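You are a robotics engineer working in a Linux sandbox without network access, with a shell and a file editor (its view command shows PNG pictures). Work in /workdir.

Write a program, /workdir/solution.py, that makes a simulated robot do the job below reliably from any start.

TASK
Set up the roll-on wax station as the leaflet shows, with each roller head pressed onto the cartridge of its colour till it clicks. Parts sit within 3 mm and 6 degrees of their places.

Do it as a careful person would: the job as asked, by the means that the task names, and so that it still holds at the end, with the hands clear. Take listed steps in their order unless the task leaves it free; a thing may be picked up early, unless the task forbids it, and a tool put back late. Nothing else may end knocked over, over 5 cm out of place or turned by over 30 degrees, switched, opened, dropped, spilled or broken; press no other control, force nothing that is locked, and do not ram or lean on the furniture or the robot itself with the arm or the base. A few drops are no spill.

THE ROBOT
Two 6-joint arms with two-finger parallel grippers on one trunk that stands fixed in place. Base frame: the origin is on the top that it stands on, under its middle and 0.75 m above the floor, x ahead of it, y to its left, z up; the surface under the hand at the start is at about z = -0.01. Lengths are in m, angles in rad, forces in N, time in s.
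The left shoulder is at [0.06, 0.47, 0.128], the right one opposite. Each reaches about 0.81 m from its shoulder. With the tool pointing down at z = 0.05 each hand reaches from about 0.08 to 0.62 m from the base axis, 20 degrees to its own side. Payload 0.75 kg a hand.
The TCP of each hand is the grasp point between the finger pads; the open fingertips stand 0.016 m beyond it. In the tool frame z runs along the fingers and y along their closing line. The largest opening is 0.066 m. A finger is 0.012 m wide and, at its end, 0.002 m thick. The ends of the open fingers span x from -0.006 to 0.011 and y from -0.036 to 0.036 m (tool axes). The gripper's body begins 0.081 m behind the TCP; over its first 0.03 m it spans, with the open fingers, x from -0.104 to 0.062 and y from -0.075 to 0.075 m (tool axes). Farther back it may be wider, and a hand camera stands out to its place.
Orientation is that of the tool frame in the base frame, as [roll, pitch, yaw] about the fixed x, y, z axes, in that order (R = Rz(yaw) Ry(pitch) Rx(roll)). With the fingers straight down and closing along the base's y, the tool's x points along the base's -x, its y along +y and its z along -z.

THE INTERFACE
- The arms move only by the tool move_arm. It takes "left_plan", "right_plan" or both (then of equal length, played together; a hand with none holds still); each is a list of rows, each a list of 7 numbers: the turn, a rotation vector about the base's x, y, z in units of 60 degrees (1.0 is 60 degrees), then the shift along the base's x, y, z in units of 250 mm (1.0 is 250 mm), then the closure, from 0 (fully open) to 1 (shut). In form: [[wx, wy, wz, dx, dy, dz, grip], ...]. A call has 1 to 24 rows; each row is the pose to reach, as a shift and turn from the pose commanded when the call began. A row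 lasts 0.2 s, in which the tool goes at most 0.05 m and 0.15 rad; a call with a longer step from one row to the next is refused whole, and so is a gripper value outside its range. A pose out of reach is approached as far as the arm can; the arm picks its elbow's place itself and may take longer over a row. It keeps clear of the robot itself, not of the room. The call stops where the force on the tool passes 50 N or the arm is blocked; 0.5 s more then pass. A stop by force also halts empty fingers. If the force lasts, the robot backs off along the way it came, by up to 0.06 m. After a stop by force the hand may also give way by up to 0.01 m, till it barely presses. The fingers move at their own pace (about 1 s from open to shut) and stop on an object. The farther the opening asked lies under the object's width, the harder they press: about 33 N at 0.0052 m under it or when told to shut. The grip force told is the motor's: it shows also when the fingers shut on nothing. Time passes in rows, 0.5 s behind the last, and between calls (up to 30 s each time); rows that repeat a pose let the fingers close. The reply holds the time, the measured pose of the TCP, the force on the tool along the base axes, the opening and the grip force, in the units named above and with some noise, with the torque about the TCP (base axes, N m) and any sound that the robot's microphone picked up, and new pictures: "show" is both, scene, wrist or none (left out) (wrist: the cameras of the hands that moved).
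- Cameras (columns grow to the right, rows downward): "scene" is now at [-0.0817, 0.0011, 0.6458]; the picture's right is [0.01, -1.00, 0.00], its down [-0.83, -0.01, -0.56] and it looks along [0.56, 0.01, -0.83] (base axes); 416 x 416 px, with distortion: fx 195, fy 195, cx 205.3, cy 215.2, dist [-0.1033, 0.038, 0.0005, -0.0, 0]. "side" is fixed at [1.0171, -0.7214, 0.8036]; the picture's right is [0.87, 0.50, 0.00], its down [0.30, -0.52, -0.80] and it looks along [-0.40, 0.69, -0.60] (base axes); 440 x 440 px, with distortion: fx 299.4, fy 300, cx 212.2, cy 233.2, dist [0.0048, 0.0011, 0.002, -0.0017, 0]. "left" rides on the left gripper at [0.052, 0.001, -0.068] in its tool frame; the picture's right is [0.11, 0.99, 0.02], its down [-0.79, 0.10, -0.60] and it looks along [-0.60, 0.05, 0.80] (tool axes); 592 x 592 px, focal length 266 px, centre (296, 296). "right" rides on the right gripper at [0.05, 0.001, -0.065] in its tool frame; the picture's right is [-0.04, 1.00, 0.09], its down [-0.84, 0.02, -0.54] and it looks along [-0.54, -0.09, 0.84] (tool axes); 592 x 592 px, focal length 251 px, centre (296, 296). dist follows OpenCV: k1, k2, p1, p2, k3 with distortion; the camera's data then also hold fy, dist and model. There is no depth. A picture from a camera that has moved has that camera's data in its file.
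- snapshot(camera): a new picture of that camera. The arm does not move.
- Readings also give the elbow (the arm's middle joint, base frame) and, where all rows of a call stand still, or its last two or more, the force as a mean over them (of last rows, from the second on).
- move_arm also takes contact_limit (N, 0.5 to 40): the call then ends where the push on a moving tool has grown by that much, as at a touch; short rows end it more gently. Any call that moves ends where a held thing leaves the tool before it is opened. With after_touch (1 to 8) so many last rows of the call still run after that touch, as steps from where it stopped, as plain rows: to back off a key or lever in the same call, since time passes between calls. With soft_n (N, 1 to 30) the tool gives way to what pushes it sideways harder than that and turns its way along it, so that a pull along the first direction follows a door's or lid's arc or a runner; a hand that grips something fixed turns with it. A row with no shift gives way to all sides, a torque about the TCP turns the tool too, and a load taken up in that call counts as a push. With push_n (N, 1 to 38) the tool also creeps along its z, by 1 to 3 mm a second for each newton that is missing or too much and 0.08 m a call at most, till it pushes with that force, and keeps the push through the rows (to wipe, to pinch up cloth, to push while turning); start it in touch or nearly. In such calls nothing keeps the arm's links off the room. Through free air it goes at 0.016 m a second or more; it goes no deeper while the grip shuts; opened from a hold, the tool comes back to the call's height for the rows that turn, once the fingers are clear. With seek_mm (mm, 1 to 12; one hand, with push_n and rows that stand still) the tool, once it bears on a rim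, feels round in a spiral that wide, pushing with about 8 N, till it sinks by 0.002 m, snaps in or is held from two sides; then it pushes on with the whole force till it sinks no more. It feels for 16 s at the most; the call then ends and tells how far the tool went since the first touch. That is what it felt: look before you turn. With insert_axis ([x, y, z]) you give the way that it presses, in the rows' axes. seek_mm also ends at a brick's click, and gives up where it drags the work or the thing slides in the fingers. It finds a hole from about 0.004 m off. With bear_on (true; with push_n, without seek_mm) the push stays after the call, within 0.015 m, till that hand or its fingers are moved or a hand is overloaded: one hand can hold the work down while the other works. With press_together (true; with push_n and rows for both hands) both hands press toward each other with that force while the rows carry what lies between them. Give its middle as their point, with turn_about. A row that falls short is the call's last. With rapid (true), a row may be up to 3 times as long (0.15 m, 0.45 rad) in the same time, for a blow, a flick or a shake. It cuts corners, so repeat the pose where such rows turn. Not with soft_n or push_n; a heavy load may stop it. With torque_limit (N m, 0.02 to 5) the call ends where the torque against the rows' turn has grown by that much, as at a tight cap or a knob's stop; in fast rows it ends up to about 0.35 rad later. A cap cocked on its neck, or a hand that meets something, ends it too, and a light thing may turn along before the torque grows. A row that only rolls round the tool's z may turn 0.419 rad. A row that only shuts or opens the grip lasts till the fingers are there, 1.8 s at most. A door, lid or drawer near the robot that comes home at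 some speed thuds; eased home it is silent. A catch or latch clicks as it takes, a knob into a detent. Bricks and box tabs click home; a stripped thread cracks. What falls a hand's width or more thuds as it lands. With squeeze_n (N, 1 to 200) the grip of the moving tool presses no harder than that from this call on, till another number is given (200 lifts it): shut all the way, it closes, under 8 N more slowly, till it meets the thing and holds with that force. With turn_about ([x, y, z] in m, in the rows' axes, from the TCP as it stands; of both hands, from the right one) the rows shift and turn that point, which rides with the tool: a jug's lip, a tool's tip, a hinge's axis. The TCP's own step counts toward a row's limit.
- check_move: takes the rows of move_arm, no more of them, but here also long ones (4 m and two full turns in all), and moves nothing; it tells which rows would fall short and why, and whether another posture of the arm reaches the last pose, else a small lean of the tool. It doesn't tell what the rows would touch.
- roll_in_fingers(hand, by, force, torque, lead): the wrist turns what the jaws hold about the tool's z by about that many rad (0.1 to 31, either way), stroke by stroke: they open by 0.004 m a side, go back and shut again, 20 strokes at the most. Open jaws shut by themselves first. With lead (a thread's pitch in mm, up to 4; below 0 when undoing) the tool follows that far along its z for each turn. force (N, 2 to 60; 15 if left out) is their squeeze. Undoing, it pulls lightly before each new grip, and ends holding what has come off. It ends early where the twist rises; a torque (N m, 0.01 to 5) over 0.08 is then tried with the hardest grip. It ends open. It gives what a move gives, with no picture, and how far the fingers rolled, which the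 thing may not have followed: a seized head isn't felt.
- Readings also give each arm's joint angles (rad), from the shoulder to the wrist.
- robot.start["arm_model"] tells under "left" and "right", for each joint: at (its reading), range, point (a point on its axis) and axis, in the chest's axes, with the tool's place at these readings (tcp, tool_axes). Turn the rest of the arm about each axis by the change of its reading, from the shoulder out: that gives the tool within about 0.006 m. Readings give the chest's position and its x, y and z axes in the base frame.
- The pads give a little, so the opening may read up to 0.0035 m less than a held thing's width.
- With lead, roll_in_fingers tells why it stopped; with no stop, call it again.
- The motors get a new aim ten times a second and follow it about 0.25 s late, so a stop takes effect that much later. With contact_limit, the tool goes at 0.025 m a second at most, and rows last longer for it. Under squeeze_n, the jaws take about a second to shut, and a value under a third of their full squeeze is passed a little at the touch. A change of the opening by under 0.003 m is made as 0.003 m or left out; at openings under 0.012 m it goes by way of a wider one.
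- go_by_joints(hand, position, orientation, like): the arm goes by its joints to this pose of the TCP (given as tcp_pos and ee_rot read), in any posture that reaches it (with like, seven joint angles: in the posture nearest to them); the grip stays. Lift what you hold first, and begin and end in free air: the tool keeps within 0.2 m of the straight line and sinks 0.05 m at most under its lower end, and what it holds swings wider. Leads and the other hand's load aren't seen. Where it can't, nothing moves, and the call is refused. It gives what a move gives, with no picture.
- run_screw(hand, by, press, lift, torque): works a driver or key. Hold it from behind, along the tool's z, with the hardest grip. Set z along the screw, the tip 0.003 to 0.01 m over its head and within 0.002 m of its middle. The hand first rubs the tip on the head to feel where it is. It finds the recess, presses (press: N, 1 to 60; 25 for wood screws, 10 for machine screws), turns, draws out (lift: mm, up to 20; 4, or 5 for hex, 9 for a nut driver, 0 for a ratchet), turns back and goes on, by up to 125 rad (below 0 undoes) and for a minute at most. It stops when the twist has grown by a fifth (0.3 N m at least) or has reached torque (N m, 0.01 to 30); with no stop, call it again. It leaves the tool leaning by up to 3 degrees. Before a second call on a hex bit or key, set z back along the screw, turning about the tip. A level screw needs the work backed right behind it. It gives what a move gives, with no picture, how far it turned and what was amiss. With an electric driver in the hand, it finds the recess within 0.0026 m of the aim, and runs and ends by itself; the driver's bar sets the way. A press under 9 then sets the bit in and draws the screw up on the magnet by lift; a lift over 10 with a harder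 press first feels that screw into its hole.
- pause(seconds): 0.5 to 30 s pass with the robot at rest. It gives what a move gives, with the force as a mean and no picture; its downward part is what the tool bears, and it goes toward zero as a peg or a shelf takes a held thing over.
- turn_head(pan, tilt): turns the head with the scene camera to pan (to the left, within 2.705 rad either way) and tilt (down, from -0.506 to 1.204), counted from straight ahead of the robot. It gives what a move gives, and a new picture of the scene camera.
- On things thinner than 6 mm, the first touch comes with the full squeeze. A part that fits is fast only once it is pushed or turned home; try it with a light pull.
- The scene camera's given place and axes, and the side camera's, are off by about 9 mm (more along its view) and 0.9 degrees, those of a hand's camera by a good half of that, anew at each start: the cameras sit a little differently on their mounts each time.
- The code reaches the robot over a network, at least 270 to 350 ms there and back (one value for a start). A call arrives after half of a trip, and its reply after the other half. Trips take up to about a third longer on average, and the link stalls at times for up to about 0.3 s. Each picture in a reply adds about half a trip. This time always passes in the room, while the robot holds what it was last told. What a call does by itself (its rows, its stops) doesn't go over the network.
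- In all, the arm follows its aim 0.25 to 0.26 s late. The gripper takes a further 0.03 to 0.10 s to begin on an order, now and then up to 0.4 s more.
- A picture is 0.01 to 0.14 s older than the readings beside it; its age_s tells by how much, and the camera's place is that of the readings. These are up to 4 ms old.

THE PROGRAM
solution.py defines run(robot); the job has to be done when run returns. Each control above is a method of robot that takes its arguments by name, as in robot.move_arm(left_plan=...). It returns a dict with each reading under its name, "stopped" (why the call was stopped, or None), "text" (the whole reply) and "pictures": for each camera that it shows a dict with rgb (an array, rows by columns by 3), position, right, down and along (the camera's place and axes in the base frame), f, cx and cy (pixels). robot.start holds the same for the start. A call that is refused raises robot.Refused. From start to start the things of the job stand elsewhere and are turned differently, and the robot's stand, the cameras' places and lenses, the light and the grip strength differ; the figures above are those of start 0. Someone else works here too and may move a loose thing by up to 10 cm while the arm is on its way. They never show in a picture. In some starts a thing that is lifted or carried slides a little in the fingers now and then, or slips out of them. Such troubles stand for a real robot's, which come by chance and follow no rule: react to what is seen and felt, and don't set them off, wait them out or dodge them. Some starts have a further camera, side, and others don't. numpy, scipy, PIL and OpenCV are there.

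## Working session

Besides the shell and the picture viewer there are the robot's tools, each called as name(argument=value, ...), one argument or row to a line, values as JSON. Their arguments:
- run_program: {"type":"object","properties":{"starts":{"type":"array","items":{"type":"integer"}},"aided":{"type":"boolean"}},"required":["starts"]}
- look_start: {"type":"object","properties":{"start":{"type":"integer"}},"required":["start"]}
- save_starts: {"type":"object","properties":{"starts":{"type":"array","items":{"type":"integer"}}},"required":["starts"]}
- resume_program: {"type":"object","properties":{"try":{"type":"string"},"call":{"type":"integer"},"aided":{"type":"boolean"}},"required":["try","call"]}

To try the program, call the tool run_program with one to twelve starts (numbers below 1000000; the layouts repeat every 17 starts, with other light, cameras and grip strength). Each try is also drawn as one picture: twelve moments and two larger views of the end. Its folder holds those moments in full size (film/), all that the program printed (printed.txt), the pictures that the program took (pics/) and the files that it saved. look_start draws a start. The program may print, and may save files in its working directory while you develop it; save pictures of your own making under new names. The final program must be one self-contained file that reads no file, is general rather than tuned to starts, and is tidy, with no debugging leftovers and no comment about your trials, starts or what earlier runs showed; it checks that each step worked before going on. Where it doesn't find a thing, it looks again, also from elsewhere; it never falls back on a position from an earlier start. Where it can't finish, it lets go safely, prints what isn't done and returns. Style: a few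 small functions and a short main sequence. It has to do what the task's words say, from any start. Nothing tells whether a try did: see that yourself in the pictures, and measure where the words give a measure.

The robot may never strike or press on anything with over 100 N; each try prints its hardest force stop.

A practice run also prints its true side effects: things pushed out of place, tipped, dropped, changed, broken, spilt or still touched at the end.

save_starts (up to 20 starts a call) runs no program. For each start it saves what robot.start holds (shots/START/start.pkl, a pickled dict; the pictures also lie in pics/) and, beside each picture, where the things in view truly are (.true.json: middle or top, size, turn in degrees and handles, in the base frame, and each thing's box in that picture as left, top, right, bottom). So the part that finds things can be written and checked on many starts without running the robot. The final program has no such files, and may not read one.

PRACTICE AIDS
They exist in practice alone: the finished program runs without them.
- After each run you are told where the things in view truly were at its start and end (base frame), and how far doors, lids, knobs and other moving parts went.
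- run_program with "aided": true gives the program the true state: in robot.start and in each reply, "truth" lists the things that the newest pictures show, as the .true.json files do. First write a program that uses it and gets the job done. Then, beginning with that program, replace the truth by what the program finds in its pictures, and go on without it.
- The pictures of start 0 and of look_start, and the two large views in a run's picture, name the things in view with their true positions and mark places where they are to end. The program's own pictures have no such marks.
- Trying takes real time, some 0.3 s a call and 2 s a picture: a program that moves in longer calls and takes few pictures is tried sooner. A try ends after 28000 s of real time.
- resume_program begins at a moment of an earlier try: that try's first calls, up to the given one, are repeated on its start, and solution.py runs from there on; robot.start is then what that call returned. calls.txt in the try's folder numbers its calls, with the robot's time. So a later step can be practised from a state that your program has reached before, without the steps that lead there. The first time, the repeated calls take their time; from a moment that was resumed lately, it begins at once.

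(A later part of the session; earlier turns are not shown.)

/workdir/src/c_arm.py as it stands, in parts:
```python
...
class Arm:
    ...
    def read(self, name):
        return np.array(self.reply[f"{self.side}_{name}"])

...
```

run_program(
  starts=[9,10,11,12],
)

```text
start 9: the program ran to its end; ended at 1098 s after 480 calls; force stops 0; side effects: none; picture: runs/013_start9/film.png
truly, at the start (base frame, m): wax strip carton middle [0.334, 0.295, 0.05], turned 87.0 degrees; roll-on warmer middle [0.525, 0.317, 0.05], turned -89.0 degrees; honey wax cartridge middle [0.474, -0.124, 0.055], turned -98.0 degrees; roller cover middle [0.348, 0.189, 0.03], turned -4.0 degrees; roll-on warmer middle [0.42, 0.289, 0.05], turned 169.0 degrees; rose wax cartridge middle [0.376, -0.269, 0.055], turned 168.0 degrees; roller cover middle [0.288, 0.201, 0.03], turned -93.0 degrees; roll-on warmer middle [0.505, 0.093, 0.05], turned 38.0 degrees; aloe wax cartridge middle [0.492, -0.32, 0.055], turned 38.0 degrees; roller cover middle [0.214, -0.047, 0.022], turned 85.0 degrees; wide roller head middle [0.213, -0.454, 0.007], turned 102.0 degrees; medium roller head middle [0.319, -0.199, 0.019], turned 87.0 degrees; narrow roller head middle [0.33, -0.338, 0.019], turned 94.0 degrees; wax warmer dock middle [0.374, -0.026, 0.022], turned -93.0 degrees; wax kit board middle [0.374, -0.026, 0.007], turned -93.0 degrees; wax station leaflet middle [0.646, -0.031, 0.129], turned -92.0 degrees
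truly, at the end (base frame, m): wax strip carton middle [0.408, -0.028, 0.065], turned 87.0 degrees; roll-on warmer middle [0.356, -0.104, 0.065], turned -93.0 degrees; honey wax cartridge middle [0.363, 0.054, 0.084], turned -93.0 degrees; roller cover middle [0.348, 0.189, 0.03], turned -4.0 degrees; roll-on warmer middle [0.36, -0.025, 0.065], turned 87.0 degrees; rose wax cartridge middle [0.359, -0.025, 0.084], turned -93.0 degrees; roller cover middle [0.288, 0.201, 0.03], turned -93.0 degrees; roll-on warmer middle [0.363, 0.054, 0.065], turned -93.0 degrees; aloe wax cartridge middle [0.356, -0.104, 0.084], turned 86.0 degrees; roller cover middle [0.214, -0.047, 0.022], turned 85.0 degrees; wide roller head middle [0.428, 0.246, 0.014], turned 148.0 degrees; medium roller head middle [0.319, -0.199, 0.019], turned 87.0 degrees; narrow roller head middle [0.33, -0.338, 0.019], turned 94.0 degrees
The yellow head: it is no longer where it was seen.
The yellow head: it is no longer where it was seen.
The yellow head: it is no longer where it was seen.
Not finished: the yellow head could not be fitted. Not fitted: yellow head, pink head, green head, cover, cover, cover.

start 10: the program ran to its end; ended at 779 s after 425 calls; force stops 0; side effects: wax honey is still touched; picture: runs/013_start10/film.png
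truly, at the start (base frame, m): wax strip carton middle [0.301, 0.286, 0.047], turned 92.0 degrees; roll-on warmer middle [0.36, 0.343, 0.047], turned 129.0 degrees; honey wax cartridge middle [0.393, -0.44, 0.052], turned -103.0 degrees; roller cover middle [0.339, 0.189, 0.026], turned 145.0 degrees; roll-on warmer middle [0.496, 0.36, 0.047], turned 94.0 degrees; rose wax cartridge middle [0.475, -0.108, 0.052], turned 157.0 degrees; roller cover middle [0.26, 0.181, 0.026], turned -88.0 degrees; roll-on warmer middle [0.478, 0.06, 0.047], turned 68.0 degrees; aloe wax cartridge middle [0.603, -0.415, 0.002], turned 77.0 degrees; roller cover middle [0.197, -0.061, 0.022], turned -43.0 degrees; wide roller head middle [0.344, -0.33, 0.014], turned -81.0 degrees; medium roller head middle [0.338, -0.405, 0.014], turned -84.0 degrees; narrow roller head middle [0.344, -0.242, 0.014], turned -80.0 degrees; wax warmer dock middle [0.371, -0.052, 0.018], turned -88.0 degrees; wax kit board middle [0.371, -0.052, 0.001], turned -88.0 degrees; wax station leaflet middle [0.645, -0.058, 0.123], turned -89.0 degrees
truly, at the end (base frame, m): wax strip carton middle [0.406, -0.051, 0.063], turned -88.0 degrees; roll-on warmer middle [0.283, -0.497, 0.213], turned 180.0 degrees; honey wax cartridge middle [0.293, -0.496, 0.232], turned 180.0 degrees; roller cover middle [0.339, 0.188, 0.026], turned 145.0 degrees; roll-on warmer middle [0.355, -0.053, 0.063], turned 92.0 degrees; rose wax cartridge middle [0.475, -0.109, 0.052], turned 157.0 degrees; roller cover middle [0.26, 0.181, 0.026], turned -88.0 degrees; roll-on warmer middle [0.358, -0.138, 0.063], turned 92.0 degrees; aloe wax cartridge middle [0.603, -0.415, 0.002], turned 77.0 degrees; roller cover middle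 [0.196, -0.061, 0.022], turned -43.0 degrees; wide roller head middle [0.344, -0.331, 0.014], turned -81.0 degrees; medium roller head middle [0.339, -0.406, 0.014], turned -84.0 degrees; narrow roller head middle [0.344, -0.243, 0.014], turned -80.0 degrees
The yellow cartridge: it does not go home.
Freeing the right hand: something is in the way where it was to be put down.
Freeing the right hand: something is in the way where it was to be put down.
Freeing the right hand: something is in the way where it was to be put down.
Freeing the right hand: something is in the way where it was to be put down.
Not finished: the yellow cartridge could not be fitted. Not fitted: yellow cartridge, yellow head, pink cartridge, pink head, green cartridge, green head, cover, cover, cover.

start 11: the program ran to its end; ended at 1014 s after 457 calls; force stops 0; side effects: none; picture: runs/013_start11/film.png
truly, at the start (base frame, m): wax strip carton middle [0.33, 0.296, 0.045], turned 84.0 degrees; roll-on warmer middle [0.504, 0.228, 0.045], turned -176.0 degrees; honey wax cartridge middle [0.451, -0.329, 0.05], turned -74.0 degrees; roller cover middle [0.351, 0.185, 0.024], turned -96.0 degrees; roll-on warmer middle [0.61, 0.314, 0.008], turned -95.0 degrees; rose wax cartridge middle [0.523, -0.139, 0.037], turned 84.0 degrees; roller cover middle [0.278, 0.201, 0.024], turned -96.0 degrees; roll-on warmer middle [0.469, -0.032, 0.045], turned -110.0 degrees; aloe wax cartridge middle [0.388, -0.478, 0.042], turned 82.0 degrees; roller cover middle [0.137, -0.071, 0.017], turned -168.0 degrees; wide roller head middle [0.297, -0.202, 0.014], turned -102.0 degrees; medium roller head middle [0.213, -0.457, 0.001], turned -139.0 degrees; narrow roller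 head middle [0.288, -0.301, 0.014], turned -92.0 degrees; wax warmer dock middle [0.355, -0.035, 0.017], turned -96.0 degrees; wax kit board middle [0.355, -0.035, 0.001], turned -96.0 degrees; wax station leaflet middle [0.624, -0.062, 0.123], turned -96.0 degrees
truly, at the end (base frame, m): wax strip carton middle [0.389, -0.039, 0.06], turned 84.0 degrees; roll-on warmer middle [0.34, -0.033, 0.06], turned 84.0 degrees; honey wax cartridge middle [0.349, 0.048, 0.08], turned -96.0 degrees; roller cover middle [0.351, 0.186, 0.024], turned -96.0 degrees; roll-on warmer middle [0.348, 0.048, 0.06], turned -96.0 degrees; rose wax cartridge middle [0.34, -0.034, 0.082], turned 84.0 degrees; roller cover middle [0.278, 0.201, 0.024], turned -96.0 degrees; roll-on warmer middle [0.332, -0.114, 0.06], turned -96.0 degrees; aloe wax cartridge middle [0.332, -0.115, 0.081], turned 84.0 degrees; roller cover middle [0.137, -0.071, 0.017], turned -168.0 degrees; wide roller head middle [0.349, 0.048, 0.141], turned -95.0 degrees; medium roller head middle [0.213, -0.457, 0.001], turned -139.0 degrees; narrow roller head middle [0.288, -0.301, 0.014], turned -92.0 degrees; wax kit board middle [0.355, -0.035, 0.001], turned -96.0 degrees
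The pink head: the right arm stopped: out of reach.
The pink head: the right arm stopped: out of reach.
The pink head: the right arm stopped: out of reach.
The pink head: the right arm stopped: out of reach.
The pink head: the right arm stopped: out of reach.
The pink head: the right arm stopped: out of reach.
dev abort

start 12: the program ran to its end; ended at 906 s after 472 calls; force stops 0; side effects: wax head0 is still touched; picture: runs/013_start12/film.png
truly, at the start (base frame, m): wax strip carton middle [0.3, 0.308, 0.052], turned 90.0 degrees; roll-on warmer middle [0.523, 0.303, 0.05], turned -50.0 degrees; honey wax cartridge middle [0.477, -0.299, 0.057], turned 139.0 degrees; roller cover middle [0.328, 0.151, 0.03], turned 147.0 degrees; roll-on warmer middle [0.497, 0.207, 0.052], turned -147.0 degrees; rose wax cartridge middle [0.36, -0.286, 0.057], turned -93.0 degrees; roller cover middle [0.303, 0.407, 0.027], turned 48.0 degrees; roll-on warmer middle [0.445, 0.14, 0.052], turned 54.0 degrees; aloe wax cartridge middle [0.477, -0.231, 0.057], turned -101.0 degrees; roller cover middle [0.151, 0.025, 0.022], turned -44.0 degrees; wide roller head middle [0.308, -0.319, 0.019], turned -91.0 degrees; medium roller head middle [0.283, -0.47, 0.011], turned -105.0 degrees; narrow roller head middle [0.317, -0.229, 0.019], turned -91.0 degrees; wax warmer dock middle [0.357, -0.036, 0.022], turned -90.0 degrees; wax kit board middle [0.357, -0.036, 0.005], turned -90.0 degrees; wax station leaflet middle [0.627, -0.037, 0.127], turned -90.0 degrees
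truly, at the end (base frame, m): wax strip carton middle [0.393, -0.036, 0.068], turned -90.0 degrees; roll-on warmer middle [0.341, -0.12, 0.068], turned -90.0 degrees; honey wax cartridge middle [0.341, 0.049, 0.089], turned 89.0 degrees; roller cover middle [0.328, 0.151, 0.03], turned 147.0 degrees; roll-on warmer middle [0.342, 0.05, 0.068], turned 90.0 degrees; rose wax cartridge middle [0.34, -0.036, 0.089], turned -91.0 degrees; roller cover middle [0.303, 0.408, 0.027], turned 48.0 degrees; roll-on warmer middle [0.341, -0.036, 0.068], turned -91.0 degrees; aloe wax cartridge middle [0.342, -0.12, 0.089], turned -90.0 degrees; roller cover middle [0.151, 0.025, 0.022], turned -44.0 degrees; wide roller head middle [0.34, 0.047, 0.161], turned 89.0 degrees; medium roller head middle [0.283, -0.471, 0.011], turned -105.0 degrees; narrow roller head middle [0.317, -0.229, 0.019], turned -91.0 degrees; wax warmer dock middle [0.357, -0.035, 0.022], turned -90.0 degrees; wax kit board middle [0.357, -0.036, 0.005], turned -90.0 degrees; wax station leaflet middle [0.627, -0.037, 0.127], turned -90.0 degrees
The yellow head: the way is out of the right arm's reach.
The yellow head: the way is out of the right arm's reach.
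Freeing the right hand: there is no clear way for the right arm.
Freeing the right hand: there is no clear way for the right arm.
Freeing the right hand: there is no clear way for the right arm.
Freeing the right hand: there is no clear way for the right arm.
dev abort
```

```bash
cd /workdir; cat > dev/rep.py <<'E'
import sys,glob,re
for d in sorted(glob.glob(f'/workdir/runs/{sys.argv[1]}*/log.txt')):
    o=[];taps=0;L=open(d).read().split('\n')
    for k,l in enumerate(L):
        w=l.split()
        if len(w)<2: continue
        if w[1]=='found': o.append(l.split('found')[1].replace(', ',' '))
        elif w[1]=='=====': n=re.split(' (left|right) ',l.split('===== ')[1]);o.append(f"| {n[0].split()[-1][:4]}{n[1][0].upper()}"+('*' if 'relay' in l else ''));taps=0;f=''
        elif w[1]=='TAP': taps+=1
        elif w[1]=='push': f=w[2]
        elif w[1]=='IN': o.append(f't{taps}f{f}z{l.split("[")[1].split()[2]}')
        elif w[1] in('TROUBLE','STOP','SEARCH','REVIEW') or w[1]=='HEARD' and 'snap' not in l: o.append('\n    '+l[:150]+'\n   ')
        elif w[1]=='CRASH': o.append('\n'+'\n'.join(x[:140] for x in L[k:] if x.strip() and '^^' not in x and ('dev limit' not in L[-3] or x==L[-3])))
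    print(d.split('/')[-2],' '.join(o).replace('\n    \n','\n'))
E
python3 dev/rep.py 013
```

```text
013_start10  [87 81 83 78 84 75 84 82 81 89 71 65 60] | cartL t1f3z0.14 | warmR t1f3z0.23 | warmL t1f3z0.59 | warmL t2f3z0.49 | cartR 
    726 TROUBLE yellow cartridge it does not go home
    748 TROUBLE recover something is in the way where it was to be put down
    756 TROUBLE recover something is in the way where it was to be put down
    765 TROUBLE recover something is in the way where it was to be put down
    773 TROUBLE recover something is in the way where it was to be put down
   
013_start11  [90 79 79 64 84 75 85 83 78 78 65 59 55] | cartL t1f3z0.05 | warmR t1f3z0.44 | warmL t1f3z0.37 | warmL* | warmL* | warmL t1f3z0.58 | cartR t1f6z-0.13 | cartR* | cartR* | cartR t1f6z1.5 | cartR t1f6z-0.15 | headR t10f22z0.02 | headR* 
    939 HEARD right hand out of reach, approached as far as the arm can: row 1 (row 1: the arm would meet the robot's body; short by 0.013 m and 0.017 rad
    939 STOP out of reach [0.4 1.2 2.0] 0.066
    940 TROUBLE pink head the right arm stopped: out of reach
    | headR* 
    953 HEARD right hand out of reach, approached as far as the arm can: row 1 (row 1: the arm would meet the robot's body; short by 0.011 m and 0.017 rad
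    953 STOP out of reach [-0.1 0.5 1.2] 0.066
    954 TROUBLE pink head the right arm stopped: out of reach
    | headR* 
    967 HEARD right hand out of reach, approached as far as the arm can: row 1 (row 1: the arm would meet the robot's body; short by 0.011 m and 0.017 rad
    967 STOP out of reach [0.7 1.6 2.1] 0.066
    968 TROUBLE pink head the right arm stopped: out of reach
    | headR* 
    982 HEARD right hand out of reach, approached as far as the arm can: row 1 (row 1: the arm would meet the robot's body; short by 0.012 m and 0.017 rad
    982 STOP out of reach [0 1.8 1.9] 0.066
    983 TROUBLE pink head the right arm stopped: out of reach
    | headR* 
    998 HEARD right hand out of reach, approached as far as the arm can: row 1 (row 1: the arm would meet the robot's body; short by 0.012 m and 0.0 rad)
    998 STOP out of reach [1.1 -0.2 1.3] 0.066
    999 TROUBLE pink head the right arm stopped: out of reach
    | headR* 
    1012 HEARD right hand out of reach, approached as far as the arm can: row 1 (row 1: the arm would meet the robot's body; short by 0.011 m and 0.0 rad)
    1012 STOP out of reach [-0.3 0.3 1.8] 0.066
RuntimeError: dev limit ('TROUBLE', 'pink head', Trouble('the right arm stopped: out of reach'))
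013_start12  [80 77 81 68 87 77 91 78 89 86 65 65 69] | cartL t1f3z0.25 | warmL t1f3z0.15 | warmL t1f3z0.51 | warmL t1f3z0.33 | cartR t1f9z0.39 | cartR t1f6z0.48 | cartR t1f6z-0.27 | headR 
    712 TROUBLE yellow head the way is out of the right arm's reach
    | headR 
    899 TROUBLE yellow head the way is out of the right arm's reach
    901 TROUBLE recover there is no clear way for the right arm
    903 TROUBLE recover there is no clear way for the right arm
    904 TROUBLE recover there is no clear way for the right arm
RuntimeError: dev limit ('TROUBLE recover', Trouble('there is no clear way for the right arm'))
013_start9  [87 73 86 78 89 76 85 83 80 78 75 60 59] | cartL t2f3z-0.01 | warmL t1f3z0.37 | warmL t1f3z0.63 | warmL t1f3z0.47 | cartR t1f6z-0.31 | cartR t1f3z-0.47 | cartR t1f3z0.17 | headR* | headL* 
    643 REVIEW lost yellow head [0.18] [78] #56
    700 SEARCH NEAR yellow head [0.19 0.04 0.04] (array([0.19, 0.04, 0.01]), array([0, 0.94, -0.34]), np.float64(0.7216976640622333))
    | headL* | headL* 
    762 REVIEW lost yellow head [0.26] [86] #62
    824 SEARCH NEAR yellow head [0.43 0.24 0.04] (array([0.44, 0.25, 0.02]), array([-0, 0.95, -0.3]), np.float64(0.739973422062046))
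    | headL* | headL* 
    876 TROUBLE yellow head it is no longer where it was seen
    927 SEARCH NEAR yellow head [0.43 0.24 0.04] (array([0.43, 0.24, 0.02]), array([-0.01, 0.95, -0.3]), np.float64(0.7481551152261942))
    | headL* | headL* 
    988 TROUBLE yellow head it is no longer where it was seen
    1032 SEARCH NEAR yellow head [0.43 0.24 0.04] (array([0.43, 0.24, 0.02]), array([-0.01, 0.94, -0.33]), np.float64(0.7289416851129135))
    | headL* | headL* 
    1092 TROUBLE yellow head it is no longer where it was seen
   
```

```bash
cd /workdir && echo S10; awk '$1>400' runs/013_start10/log.txt | grep -v "fit dock" | grep -A22 "===== yellow cart" | cut -c1-120; echo S12;  grep -A200 "===== yellow head" runs/013_start12/log.txt | grep -v "fit dock" | head -36 | cut -c1-130;  grep -B3 "===== yellow head" runs/013_start12/log.txt | head -3; grep "IN PLACE yellow" runs/013_start12/log.txt; echo S11; grep -A70 "===== yellow head" runs/013_start11/log.txt | grep -v "  fit" | head -20 | cut -c1-150; echo S9; awk '$1>590 && $1<645' runs/013_start9/log.txt | cut -c1-130
```

```text
S10
410 ===== yellow cartridge right direct cost 2.6 width 0.024 tilt [23.9 23.9]
426   fit yellow cartridge [0.38 -0.26 0.06 0.03 0.11 -0.4] 0.86 0.86 [54] #30
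426   fit yellow cartridge [-0.2 -0.55 0.05 0.02 0.09 -0] 0.91 0.91 [51 55] #31
431 at grip [0.51 -0.64 -0.49 -0.08 -0.06 -0.17]
432 gripped 0.0232 0.0237 33.0 [0.12 -0.44 -0.78 -0.17 -0.03 0.07]
435   fit yellow cartridge [-1.2 -0.48 -1.7 -0.29 -0.04 0.01] 0.79 0.80 [50] #32
441   fit yellow cartridge [0.08 0.2 0.27 -0.03 0.42 0.08] 0.78 0.78 [41] #33
449 TAP cartridge 0 [0 0] [-0.41 0.75 -0.64 -0.17 -0.14 0.07] [2.8 6.0 5.1]
451   fit yellow cartridge [0.01 0.01 0.36 0.07 0.13 -0.02] 0.81 0.81 [36] #35
458 TAP cartridge 1 [-0 0] [-0.55 0.05 -0.6 -0.24 -0.24 -0.21] [3.3 5.5 3.8]
460   fit yellow cartridge [-0.11 -0.05 0.27 0.03 -0.15 0.02] 0.81 0.81 [35] #37
465 TAP cartridge 2 [0 -0] [0.22 0.26 -1.1 -0.31 -0.27 -0.14] [4.0 5.5 2.6]
466   fit yellow cartridge [-0.09 -0.05 0.14 0.04 0.01 0.07] 0.82 0.82 [35] #39
474 TAP cartridge 3 [0.21 0.28] [-0.21 0.52 -1.4 0.03 -0.06 -0.25] [4.9 5.5 2.2]
476   fit yellow cartridge [-0.07 -0.02 0.21 0.07 0.03 0.03] 0.83 0.83 [34] #41
483 TAP cartridge 4 [-0.49 -0.09] [-0.81 0.4 -0.92 -0.07 -0.45 0.16] [2.3 5.5 0.7]
485   fit yellow cartridge [-0.08 -0.02 0.23 0.02 -0 0.04] 0.84 0.84 [33] #43
492 TAP cartridge 5 [0.51 -0.33] [0.07 -0.03 -1.3 -0.01 -0.2 -0.21] [3.6 5.8 3.3]
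494   fit yellow cartridge [-0.08 -0.01 0.12 -0 -0.02 0.02] 0.82 0.82 [36] #45
501 TAP cartridge 6 [-0.18 0.68] [-0.28 0.87 -1.5 -0.09 -0.17 -0.04] [1.6 2.7 0.7]
503   fit yellow cartridge [-0.11 -0.02 -0.07 -0.02 0.03 0.02] 0.84 0.84 [36] #47
510 TAP cartridge 7 [-0.36 -0.69] [-0.56 -0.21 -1.4 -0.05 -0.24 -0.22] [3.6 5.5 3.0]
512   fit yellow cartridge [-0.01 -0.01 0.15 0.02 0.01 0.03] 0.84 0.84 [34] #49
S12
583 ===== yellow head right direct cost 2.8 width 0.024 tilt [17.6 17.9]
593   fit yellow head [-0.24 -0.21 -0.02 0.01 0 -0.19] 0.86 0.86 [112] #49
593   fit yellow head [-0.02 -0.04 -0.03 -0 0.01 -0.03] 0.86 0.86 [ 97 112] #50
597 at grip [-0.21 -0.56 -0.39 0.04 0.14 -0.35]
599 gripped 0.0231 0.0239 22.2 [0.08 -1.1 -0.39 -0.06 0.02 -0.2]
601   fit yellow head [-0.23 0.06 -0.08 -0.02 0.09 0.03] 0.74 0.74 [89] #51
615   fit yellow head [0.03 -0.05 0.16 -0.07 -0.19 0.06] 0.78 0.78 [85] #52
621 TAP head 0 [0 0] [-0.47 -0.18 0.29 0.37 0.37 -0.05] [4.0 6.1 3.2]
623   fit yellow head [0.05 -0.03 0.02 -0.03 0 0.07] 0.77 0.77 [84] #54
631 TAP head 1 [-0 0] [-0.34 0.17 0.17 0.2 0.4 0.1] [2.8 5.7 3.9]
632   fit yellow head [0 0.01 -0.05 -0.02 0.03 0.06] 0.77 0.77 [90] #56
638 TAP head 2 [0 -0] [-0.48 0.03 0.09 0.41 0.56 0.02] [3.8 6.2 4.2]
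640   fit yellow head [0.11 0.02 -0.08 0.03 0.06 0.07] 0.79 0.79 [89] #58
645 TAP head 3 [0.21 0.28] [-0.35 1.2 0.19 -0.08 0.46 0.05] [4.0 5.1 4.5]
647   fit yellow head [-0.03 -0.01 -0.03 -0.03 -0.08 -0.01] 0.77 0.77 [87] #60
655 TAP head 4 [-0.49 -0.09] [0.32 -0.57 1.3 0.22 0.68 0.17] [3.4 4.6 4.2]
657   fit yellow head [0.18 0.03 -0.05 0.05 -0.37 0.07] 0.76 0.76 [89] #62
663 TAP head 5 [0.51 -0.33] [-0.24 -0.24 0.08 0.18 0.4 0.26] [3.7 5.2 4.3]
664   fit yellow head [-0.03 -0.02 -0.01 -0.02 -0.21 -0.01] 0.76 0.76 [89] #64
670 TAP head 6 [-0.18 0.68] [-0.27 0.34 0.12 0.17 0.44 0.3] [3.7 5.5 4.1]
671   fit yellow head [-0.02 0.03 -0.12 0.02 -0.13 0.06] 0.78 0.78 [94] #66
677 TAP head 7 [-0.36 -0.69] [-0.57 -0.74 0.26 0.08 0.56 0.02] [2.8 4.2 2.2]
679   fit yellow head [-0.04 -0.02 0.02 -0.06 -0.16 -0.04] 0.70 0.70 [91] #68
683 TAP head 8 [0.81 0.29] [0.46 0.17 1.5 0.51 0.78 0.07] [3.4 5.9 4.7]
684   fit yellow head [-0.36 -0 0.47 -0.04 -3.0 0.05] 0.71 0.71 [87] #70
691 TAP head 9 [-0.86 0.35] [-1.7 -0.01 -0.38 0.25 0.56 0.03] [4.3 7.5 5.5]
692   fit yellow head [0.11 0.04 -0.14 0 0.01 -0.01] 0.80 0.80 [88] #72
700 TAP head 10 [0.42 -0.9] [-0.48 -0.71 -0.58 0.25 0.54 -0.04] [4.2 7.6 5.0]
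702   fit yellow head [0.03 -0.06 -0.07 0.06 -0.4 0.02] 0.74 0.74 [82] #74
710 TAP head 11 [0.31 1.0] [-0.2 -0.39 -0.2 0.23 0.36 0.13] [4.6 6.0 4.4]
712   fit yellow head [0.18 0.11 -0.35 0.02 -4.5 -0.04] 0.72 0.73 [82] #76
712 TROUBLE yellow head the way is out of the right arm's reach
720   fit yellow head [-0.24 0.01 0.18 -0.09 0.3 -0.03] 0.79 0.79 [92] #78
724   fit yellow head [-0.04 -0.03 0.1 0.01 0.17 -0.05] 0.80 0.80 [88] #79
727 put down [-0.26 0.01 0.12 -0.14 0.07 0.13] [-6.5 -2.8 20.6]
733 ===== yellow head right direct cost 3.1 width 0.024 tilt [17.6 17.9]
583   fit dock [0.15 0.33 -0.09 0.01 0.01 -0.17] 0.86 0.86 [43 28] #47
583   fit green cartridge [-0.61 0.48 -0.27 -0.03 0.04 -0.46] 0.72 0.72 [23 16] #48
583 IN PLACE green cartridge [-0.65 0.45 -0.27 -0.03 0.04 -0.46]
469 IN PLACE yellow cartridge [0.8 -0.06 0.39 -0.05 -0.03 0.13]
S11
785 ===== yellow head right direct cost 3.0 width 0.023 tilt [24.4 24.0]
798 at grip [-0.05 0.51 0.12 -0.14 -0.02 -0.08]
800 gripped 0.0221 0.0228 22.2 [0.39 0.94 0.32 0.14 -0.34 0.16]
817 TAP head 0 [0 0] [1.9 -0.48 -0.96 -0.05 -0.83 -0.12] [1.4 0.5 9.5]
824 TAP head 1 [-0 0] [1.9 -0.91 -0.8 -0.32 -0.68 -0.01] [0.4 1.0 8.6]
831 TAP head 2 [0 -0] [2.1 -0.42 -0.95 -0.08 -0.59 -0.12] [0.5 1.9 9.7]
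837 TAP head 3 [0.21 0.28] [2.8 0.31 -0.95 -0.28 -0.78 -0.15] [1.0 -0.2 9.8]
846 TAP head 4 [-0.49 -0.09] [1.1 -0.49 -1.4 0.08 -0.71 0.15] [0.2 -1.0 6.8]
856 TAP head 5 [0.51 -0.33] [1.8 -0.86 -0.79 -0.04 -0.56 0.33] [-0.1 -0.4 6.8]
866 TAP head 6 [-0.18 0.68] [1.2 0.02 -0.74 -0.35 -0.92 0.01] [2.1 3.5 7.2]
873 TAP head 7 [-0.36 -0.69] [1.3 0.02 -0.85 -0.27 -0.72 0.39] [2.4 2.3 6.1]
882 TAP head 8 [0.81 0.29] [2.1 -0.75 -1 -0.24 -0.75 0.13] [1.4 -0.2 8.9]
892 TAP head 9 [-0.86 0.35] [1.1 -0.26 -1.1 -0.28 -0.92 0.13] [0.6 1.3 9.4]
895 push 10 [0.04 0.63 3.9 0.08 -0.24 0.08] [-0.5 0.4 14.8] | [8.9 5.7 -0.79 1.2] [10.2 6.2 -0.91 0.59]
897 push 16 [-0.81 1.5 3.1 0.34 -0.07 0.08] [0.7 1.2 18.2] | [10.9 7.3 -0.88 1.8] [13.7 8.0 -1.1 0.88]
899 HEARD heard: snap
899 push 22 [-1.6 1.7 -0.87 0.5 0.45 0.14] [3.1 6.9 21.5] | [12.8 9.7 -1.2 3.1] [16.0 10.2 -1.4 1.2]
916 IN PLACE yellow head [-1.0 0.65 0.02 -0.05 -0.05 -0.52]
916 ===== pink head right relay [ 0.13 -0.2 ] cost 23.8 width 0.049 tilt [3.2 18.4]
939 HEARD right hand out of reach, approached as far as the arm can: row 1 (row 1: the arm would meet the robot's body; short by 0.013 m and 0.017 rad
S9
593   fit yellow head [0.09 -0.26 -0.18 0 0.02 0.24] 0.82 0.82 [77] #51
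593   fit yellow head [0.09 -0.06 -0.18 -0 0.02 -0.05] 0.78 0.78 [61 77] #52
599 at grip [-0.2 0.38 0.29 -0.06 0.05 -0.14]
601 gripped 0.0472 0.0481 33.1 [-0.22 -1.0 0.49 -0.11 0.05 0.11]
603   fit yellow head [0.31 -0.2 -0.36 0.06 0.52 -0.02] 0.79 0.79 [76] #53
611   fit yellow head [0.09 -0.02 -0.13 -0.05 0.28 0.03] 0.73 0.73 [75] #54
615   fit yellow head [-0.02 0 0.04 -0.07 0.07 0.06] 0.70 0.70 [76] #55
617 put down [-0.5 1.1 0.24 0.25 -0.06 -0.21] [0.1 0.9 4.1]
623 ===== yellow head left relay [0.44 0.3 ] cost 14.6 width 0.048 tilt [30.0 60.1]
643 REVIEW lost yellow head [0.18] [78] #56
```

```bash
cd /workdir; wc -l src/*.py dev/*.py; cat src/a_*.py src/b_*.py src/c_*.py
```

```text
   127 src/a_geometry.py
    66 src/b_shapes.py
   171 src/c_arm.py
   136 src/d_vision.py
    81 src/e_survey.py
   231 src/f_scene.py
   175 src/g_plan.py
   263 src/h_skills.py
    85 src/i_main.py
    62 dev/cal.py
    52 dev/crops.py
    20 dev/det.py
     5 dev/devsol.py
    94 dev/dims.py
    21 dev/dims2.py
    16 dev/drawblocks.py
     8 dev/ed.py
    41 dev/exp_insert.py
    40 dev/fitkin.py
    62 dev/kin.py
    39 dev/lib.py
    32 dev/mock.py
    14 dev/rep.py
    64 dev/sfm.py
    50 dev/survopt.py
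    11 dev/t.py
  1966 total
"""Set up the roll-on wax station: carton, warmers, cartridges, roller heads, covers.

The hands first photograph the table from many sides. These pictures calibrate both arms and
show where each part lies. Every part is then picked, turned upright or passed to the other
hand by way of the table if need be, measured in the fingers, fitted and checked by eye.
Lengths are in metres unless marked as mm; poses are 4 x 4 matrices in the base frame.
"""
import contextlib
import functools
import itertools
from collections import namedtuple

import cv2
import numpy as np
from scipy.interpolate import BPoly
from scipy.ndimage import uniform_filter
from scipy.spatial.transform import Rotation

MM, DEG = 0.001, np.pi / 180
X, Y, Z = np.eye(3)
inv, norm = np.linalg.inv, np.linalg.norm


class Trouble(Exception):
    """A step did not work out; the text says what was seen or felt."""


# ---------------------------------------------------------------- geometry

def unit(v):
    return v / (norm(v, axis=-1, keepdims=True) + 1e-12)


def dot(a, b):
    return np.einsum("...i,...i", a, b)


def shift(v):
    T = np.eye(4)
    T[:3, 3] = v
    return T


def turn(v):
    T = np.eye(4)
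    T[:3, :3] = cv2.Rodrigues(np.asarray(v, float))[0]
    return T


def frame(origin, z, x):
    """The pose at origin with this z axis and its x axis as near to x as can be."""
    T = shift(origin)
    y = unit(np.cross(z, x))
    T[:3, :3] = np.c_[np.cross(y, unit(z)), y, unit(z)]
    return T


def apply(T, points):
    return points @ T[:3, :3].T + T[:3, 3]


def difference(A, B):
    """Shift and turn that lead from pose A to pose B, along the base axes."""
    return np.r_[B[:3, 3] - A[:3, 3], Rotation.from_matrix(B[:3, :3] @ A[:3, :3].T).as_rotvec()]


def moved(T, step):
    return shift(T[:3, 3] + step[:3]) @ turn(step[3:6]) @ shift(-T[:3, 3]) @ T


def apart(A, B):
    """Distance and angle between two poses."""
    return norm(difference(A, B).reshape(2, 3), axis=1)


def spread(a, b, gap):
    count = max(1, round(norm(b - a) / gap))
    return a + (b - a) * (np.arange(count)[:, None] + 0.5) / count


SIGNS = np.array(list(itertools.product((-1, 1), repeat=3)))


def block(foot, z0, z1, top=None, at=(0, 0)):
    """Corners of an upright block, given in mm by its foot's and its top's size."""
    size = np.where(SIGNS[:, 2:] > 0, top or foot, foot)
    return np.c_[SIGNS[:, :2] * size / 2 + at, np.where(SIGNS[:, 2] > 0, z1, z0)] * MM


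def fill(corners, gap):
    """Points throughout a block, about this far apart."""
    grid = corners.reshape(2, 2, 2, 3)
    for axis in range(3):
        a, b = np.moveaxis(grid, axis, 0)
        grid = np.linspace(a, b, 2 + int(norm(b - a, axis=-1).mean() / gap), axis=axis)
    return grid.reshape(-1, 3)


def faces(corners):
    """The six planes of a block (-x, +x, -y, +y, -z, +z) as rows of outward normal and offset."""
    planes = []
    for axis, sign in itertools.product(range(3), (-1, 1)):
        a, b, c, d = corners[SIGNS[:, axis] == sign]
        normal = unit(np.cross(d - a, c - b))
        normal *= np.sign(normal @ (a - corners.mean(0)))
        planes.append(np.r_[normal, -normal @ (a + b + c + d) / 4])
    return np.array(planes)


def clearance(points, solids, most=0.05):
    """How far at least each point is from the nearest of the solids (sets of planes), up to `most`."""
    rows, solids = np.ones((4, points.size // 3), np.float32), np.asarray(solids, np.float32)
    rows[:3] = points.reshape(-1, 3).T
    near = np.minimum(solids * rows.min(1, initial=9), solids * rows.max(1, initial=-9)).sum(2).max(1) < most
    return (solids[near] @ rows).max(1).min(0, initial=most).reshape(points.shape[:-1])


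def hidden(points, eyes, solids):
    """Which points lie behind one of the solids (sets of planes), seen from their eyes."""
    out = np.zeros(len(points), bool)
    for planes in solids:
        a, b = (planes[:, :3] @ p.T + planes[:, 3:] for p in (points, eyes))
        t = a / (a - b + 1e-12)
        out |= np.where(a > b, t, 0).max(0) < np.where(a > b, 1, t).min(0)
    return out


# ---------------------------------------------------------------- what the parts look like

class Shape:
    """Edge points and solids of a part about its middle: x is its width, y its depth, z up.

    blocks holds (corners, edge radius in mm); marks holds flat blocks: rims, windows, labels.
    """

    def __init__(self, blocks, marks=(), scale=1.0):
        corners = np.vstack([c for c, _ in blocks]) * scale
        self.size = np.ptp(corners, axis=0)
        self.middle = middle = corners.min(0) + self.size / 2
        self.corners = corners - middle
        self.blocks = [c * scale - middle for c, _ in blocks]
        self.solids, rows, gap = [], [], norm(self.size) ** 0.5 / 50
        for c, (_, radius) in zip(self.blocks, blocks):
            rows += self.block_edges(faces(c), radius * MM * scale, gap)
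            self.solids.append(faces(c) + [0, 0, 0, (0.3 + 0.4 * radius) * MM])
        for c in marks:
            rows += self.mark_edges(c * scale - middle, gap)
        self.points, self.along, self.face_a, self.face_b, self.radius = np.split(
            np.array(rows), [3, 6, 9, 12], axis=1)

    @staticmethod
    def block_edges(planes, radius, gap):
        ids = (SIGNS > 0) + [0, 2, 4]
        core = [np.linalg.solve(planes[i, :3], -planes[i, 3] - radius) for i in ids]
        return [np.r_[p, unit(core[j] - core[i]), planes[shared, :3].ravel(), radius]
                for i, j in itertools.combinations(range(8), 2)
                if len(shared := np.intersect1d(ids[i], ids[j])) == 2
                for p in spread(core[i], core[j], gap)]

    @staticmethod
    def mark_edges(corners, gap):
        normal = (np.ptp(corners, axis=0) < 1e-9) * np.sign(corners[0])
        return [np.r_[p, unit(b - a), normal, normal, 0]
                for a, b in itertools.combinations(np.unique(corners, axis=0), 2)
                if np.count_nonzero(b - a) == 1 for p in spread(a, b, gap)]


def rim(size, z, at=(0, 0)):
    return block(size, z, z, at=at)


def panels(width, z0, z1, depth):
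    return [block((width, 0), z0, z1, at=(0, side * depth / 2)) for side in (-1, 1)]


def roller_head(width):
    ears = [(block((2.2, 11.5), 26, 31.3, at=(side * (width / 2 - 1.1), 0)), 0.5) for side in (-1, 1)]
    return [(block((52, 24), 0, 14), 0.4), (block((52, 24), 14, 26, (1.08 * width - 4.8, 11.5)), 0), *ears], []


# The kit's drawing in mm. Its true scale is measured on the dock.
BAYS, SLOT = [(-86, -16), (0, -16), (86, -16)], (0, 36)
MODELS = {
    "dock": ([(block((274, 112), 2.3, 40), 6.8)],
             [rim((66.6, 38.6), 40, bay) for bay in BAYS] + [rim((76.5, 18.5), 40, SLOT)]),
    "carton": ([(block((76, 18), 0, 100), 0)], []),
    "warmer": ([(block((66, 38), 0, 100), 4)], [rim((52.6, 24.6), 100)] + panels(13.1, 38.6, 82.9, 38)),
    "cartridge": ([(block((52, 24), 0, 100), 3), (block((46, 18), 96, 110), 2.2)], panels(38.5, 9.4, 50.3, 24)),
    "wide head": roller_head(46), "medium head": roller_head(29), "narrow head": roller_head(16),
    "cover": ([(block((58.4, 30.2), 1, 55.6), 0)], []),
}
# The height at which each part's foot rests in its holder, and how far it slides to get there.
SEATS = {"carton": (15.5, 24.5), "warmer": (15.5, 24.5), "cartridge": (15.5, 84.5), "head": (103, 7), "cover": (100, 48)}


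# ---------------------------------------------------------------- the arms

SHOULDERS = {"left": [0.06, 0.47, 0.128], "right": [0.06, -0.47, 0.128]}
LINKS = np.array([[0, 0, 0], [0, 0, 0], [0.05955, 0, 0.3], [0, 0, 0.3], [0, 0, 0], [0, 0, 0.19975]])
AXES = [2, 1, 1, 2, 1, 2]
LOWEST, HIGHEST = np.array([[-2.0, -1.2, 0.5, -2.0, 0.35, -2.9], [2.0, 1.12, 2.8, 2.0, 2.08, 2.9]])
STIFFNESS = np.array([43, 265, 227, 78, 37, 10.4])      # N m / rad
FULLY_OPEN = 0.066


def chain(q):
    """The frames of the six joints about the shoulder; the last is the tool's."""
    frames = [np.eye(4)]
    for angle, link, axis in zip(np.moveaxis(q, -1, 0), LINKS, AXES):
        T = np.zeros(angle.shape + (4, 4)) + shift(link)
        a, b = (axis + 1) % 3, (axis + 2) % 3
        T[..., a, a] = T[..., b, b] = np.cos(angle)
        T[..., b, a], T[..., a, b] = np.sin(angle), -np.sin(angle)
        frames.append(frames[-1] @ T)
    return np.array(frames[1:])


def solve_joints(T):
    """Joint angles for tool poses about the shoulder, elbow up; NaN where they are too far."""
    x, y, z = np.moveaxis(T[..., :3, 3] - T[..., :3, :3] @ LINKS[5], -1, 0)
    upper, fore, crank = norm(LINKS[2]), norm(LINKS[3]), np.arctan2(LINKS[2, 0], LINKS[2, 2])
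    cos = (x * x + y * y + z * z - upper ** 2 - fore ** 2) / (2 * upper * fore)
    bend = np.arccos(np.where(abs(cos) < 1, cos, np.nan))
    lean = np.arctan2(np.hypot(x, y), z) - np.arctan2(fore * np.sin(bend), upper + fore * cos)
    q = np.stack([np.arctan2(y, x), lean - crank, bend + crank] + [0 * x] * 3, -1)
    W = chain(q)[2][..., :3, :3].swapaxes(-1, -2) @ T[..., :3, :3]
    q[..., 3:] = np.stack([np.arctan2(W[..., 1, 2], W[..., 0, 2]), np.arccos(W[..., 2, 2].clip(-1, 1)),
                           np.arctan2(W[..., 2, 1], -W[..., 2, 0])], -1)
    return q


def in_range(q, extra=0.0):
    return ((q > LOWEST - extra) & (q < HIGHEST + extra)).all(-1)


def torques(frames, point, force):
    """What each joint bears of a force at a point."""
    return dot(np.cross(point - frames[:, :3, 3], force), frames[range(6), :3, AXES])


def lag(q, heading):
    """How far a command has to lead the soft joints: their sag, and their friction on this heading."""
    frames = chain(q)
    elbow, wrist, tool = (torques(frames, frames[i, :3, 3], Z) for i in (2, 3, 5))
    sag = np.array([0, elbow[1] + wrist[1] + tool[1], 2 * wrist[2], 3.1 * tool[3], 2 * tool[4], 0])
    return (sag + heading * [0.3, 0.08 + 0.52 * abs(sag[1]), 0.42, 0.1, 0.11, 0.25]) * DEG


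class Arm:
    """One arm, moved by its true joint angles. `errors` holds what the calibration found:
    six joint offsets, the camera's shift and turn on its bracket, the shoulder's shift and turn."""

    def __init__(self, robot, side):
        self.robot, self.side, self.reply = robot, side, robot.start
        self.errors, self.heading, self.bias = np.zeros(18), np.zeros(6), np.zeros(6)
        self.opening, self.held, self.in_hand, self.width, self.mounts = FULLY_OPEN, None, None, 0, []
        self.aim, self.goal, self.effort, self.clicked = self.reading(), self.angles(), np.zeros(6), False

    def read(self, name):
        return np.array(self.reply[f"{self.side}_{name}"])

    def reading(self):
        return shift(self.read("tcp_pos")) @ turn(Rotation.from_euler("xyz", self.read("ee_rot")).as_rotvec())

    def angles(self):
        signs = [-1 if self.side == "left" else 1, 1] * 3
        return self.read("joint angles")[[0, 1, 3, 4, 5, 6]] * np.take(signs, [0, 1, 1, 0, 1, 0])

    def base(self):
        return moved(shift(SHOULDERS[self.side]), self.errors[12:])

    def correction(self, q):
        """What turns a pose as read, at these joint readings, into the true one."""
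        return self.base() @ chain(q + self.errors[:6])[5] @ inv(shift(SHOULDERS[self.side]) @ chain(q)[5])

    def tool(self):
        return self.correction(self.angles()) @ self.reading()

    def joints(self, T):
        return solve_joints(inv(self.base()) @ T)

    def pose(self, q):
        return self.base() @ chain(q)[5]

    def command(self, q, effort):
        """The pose to ask for so that the joints come to rest at q."""
        self.heading = np.clip(self.heading + (q + effort - self.goal - self.effort) / (0.06 * DEG), -1, 1)
        self.goal, self.effort = q, effort
        return shift(SHOULDERS[self.side]) @ chain(q - self.errors[:6] + lag(q, self.heading) + self.bias + effort)[5]

    def jump(self, q):
        """An absolute command, which also makes the commanded pose known again after a stop."""
        aim = self.command(q, np.zeros(6))
        self.reply = self.robot.go_by_joints(
            hand=self.side, position=aim[:3, 3].tolist(),
            orientation=Rotation.from_matrix(aim[:3, :3]).as_euler("xyz").tolist())
        self.aim = aim

    def play(self, poses, **options):
        aims = []
        for last, pose in zip([self.aim] + poses, poses):
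            count = 1 + int(max(apart(last, pose) / [0.048, 0.145]))
            aims += [moved(last, difference(last, pose) * (i + 1) / count) for i in range(count)]
        for first in range(0, len(aims), 24):
            rows = [[*np.roll(difference(self.aim, aim), 3) / np.repeat([60 * DEG, 0.25], 3),
                     1 - self.opening / FULLY_OPEN] for aim in aims[first:first + 24]]
            self.reply = self.robot.move_arm(**{self.side + "_plan": np.array(rows).tolist()}, **options)
            self.aim = aims[first + len(rows) - 1]
            self.clicked |= any(sound in self.reply["text"] for sound in ("click", "snap"))
            HEARD(self)  #DEV
            why = self.reply["stopped"] or "out of reach" in self.reply["text"] and "out of reach"
            if why:
                LOG("STOP", why, self.read("wrist_force"), self.read("grip_width"))  #DEV
                self.jump(self.joints(self.tool()))
                raise Trouble(f"the {self.side} arm stopped: {why}")

    def follow(self, path, speed=1.0, effort=np.zeros(6), rows=1):
        """Go along path(s), joint angles for s from 0 to 1, easing in and out, and build up an effort."""
        for count in itertools.count(rows):
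            s = np.linspace(0, 1, count + 1)
            qs = path(s - np.sin(2 * np.pi * s) / 16)
            if np.isnan(qs).any():
                raise Trouble(f"the way is out of the {self.side} arm's reach")
            steps = np.diff(self.pose(qs), axis=0)
            if max(norm(steps[:, :3, 3], axis=1).max() / 0.038, norm(steps[:, :3, :3], axis=(1, 2)).max() / 0.17) < speed:
                break
        aims = [self.command(q, e) for q, e in zip(qs[1:], np.linspace(self.effort, effort, count + 1)[1:])]
        self.play(aims + aims[-1:])

    def swing(self, q, speed=1.0):
        start = self.goal
        self.follow(lambda s: start + np.outer(s, q - start), speed)

    def line(self, T, speed=0.5, force=0 * Z, point=0 * Z, rows=1):
        """Go straight to a pose, and end up bearing with a force on what touches the given point."""
        start, effort = self.pose(self.goal), torques(self.base() @ chain(self.joints(T)), point, force) / STIFFNESS
        step = difference(start, T)
        self.follow(lambda s: self.joints(np.array([moved(start, step * t) for t in s])), speed, effort, rows)

    def take_stock(self, learn=0.0):
        """Go on from where the joints really are; in free air, learn a share of what they missed."""
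        now = self.joints(self.tool())
        self.bias = np.clip(self.bias + learn * (self.goal - now), -0.5 * DEG, 0.5 * DEG)
        self.goal, self.heading = now, np.zeros(6)

    def settle(self, within, point=0 * Z, tries=3):
        """In free air, trim the command till a point that rides on the tool is level with its goal."""
        goal = self.goal
        for _ in range(tries):
            if norm((apply(self.tool(), point) - apply(self.pose(goal), point)) * [1, 1, 0.3]) < within:
                return
            self.take_stock(0.25)
            self.swing(goal)

    def carry(self, T, speed=0.3, force=0 * Z, rows=1):
        """Like line, for the pose of the part in the hand."""
        self.line(T @ inv(self.in_hand), speed, force, T[:3, 3], rows)

    def load(self):
        return self.tool() @ self.in_hand

    def grip(self, opening, squeeze=200):
        self.opening = min(opening, FULLY_OPEN)
        self.play([self.aim] * 3, squeeze_n=squeeze)
```

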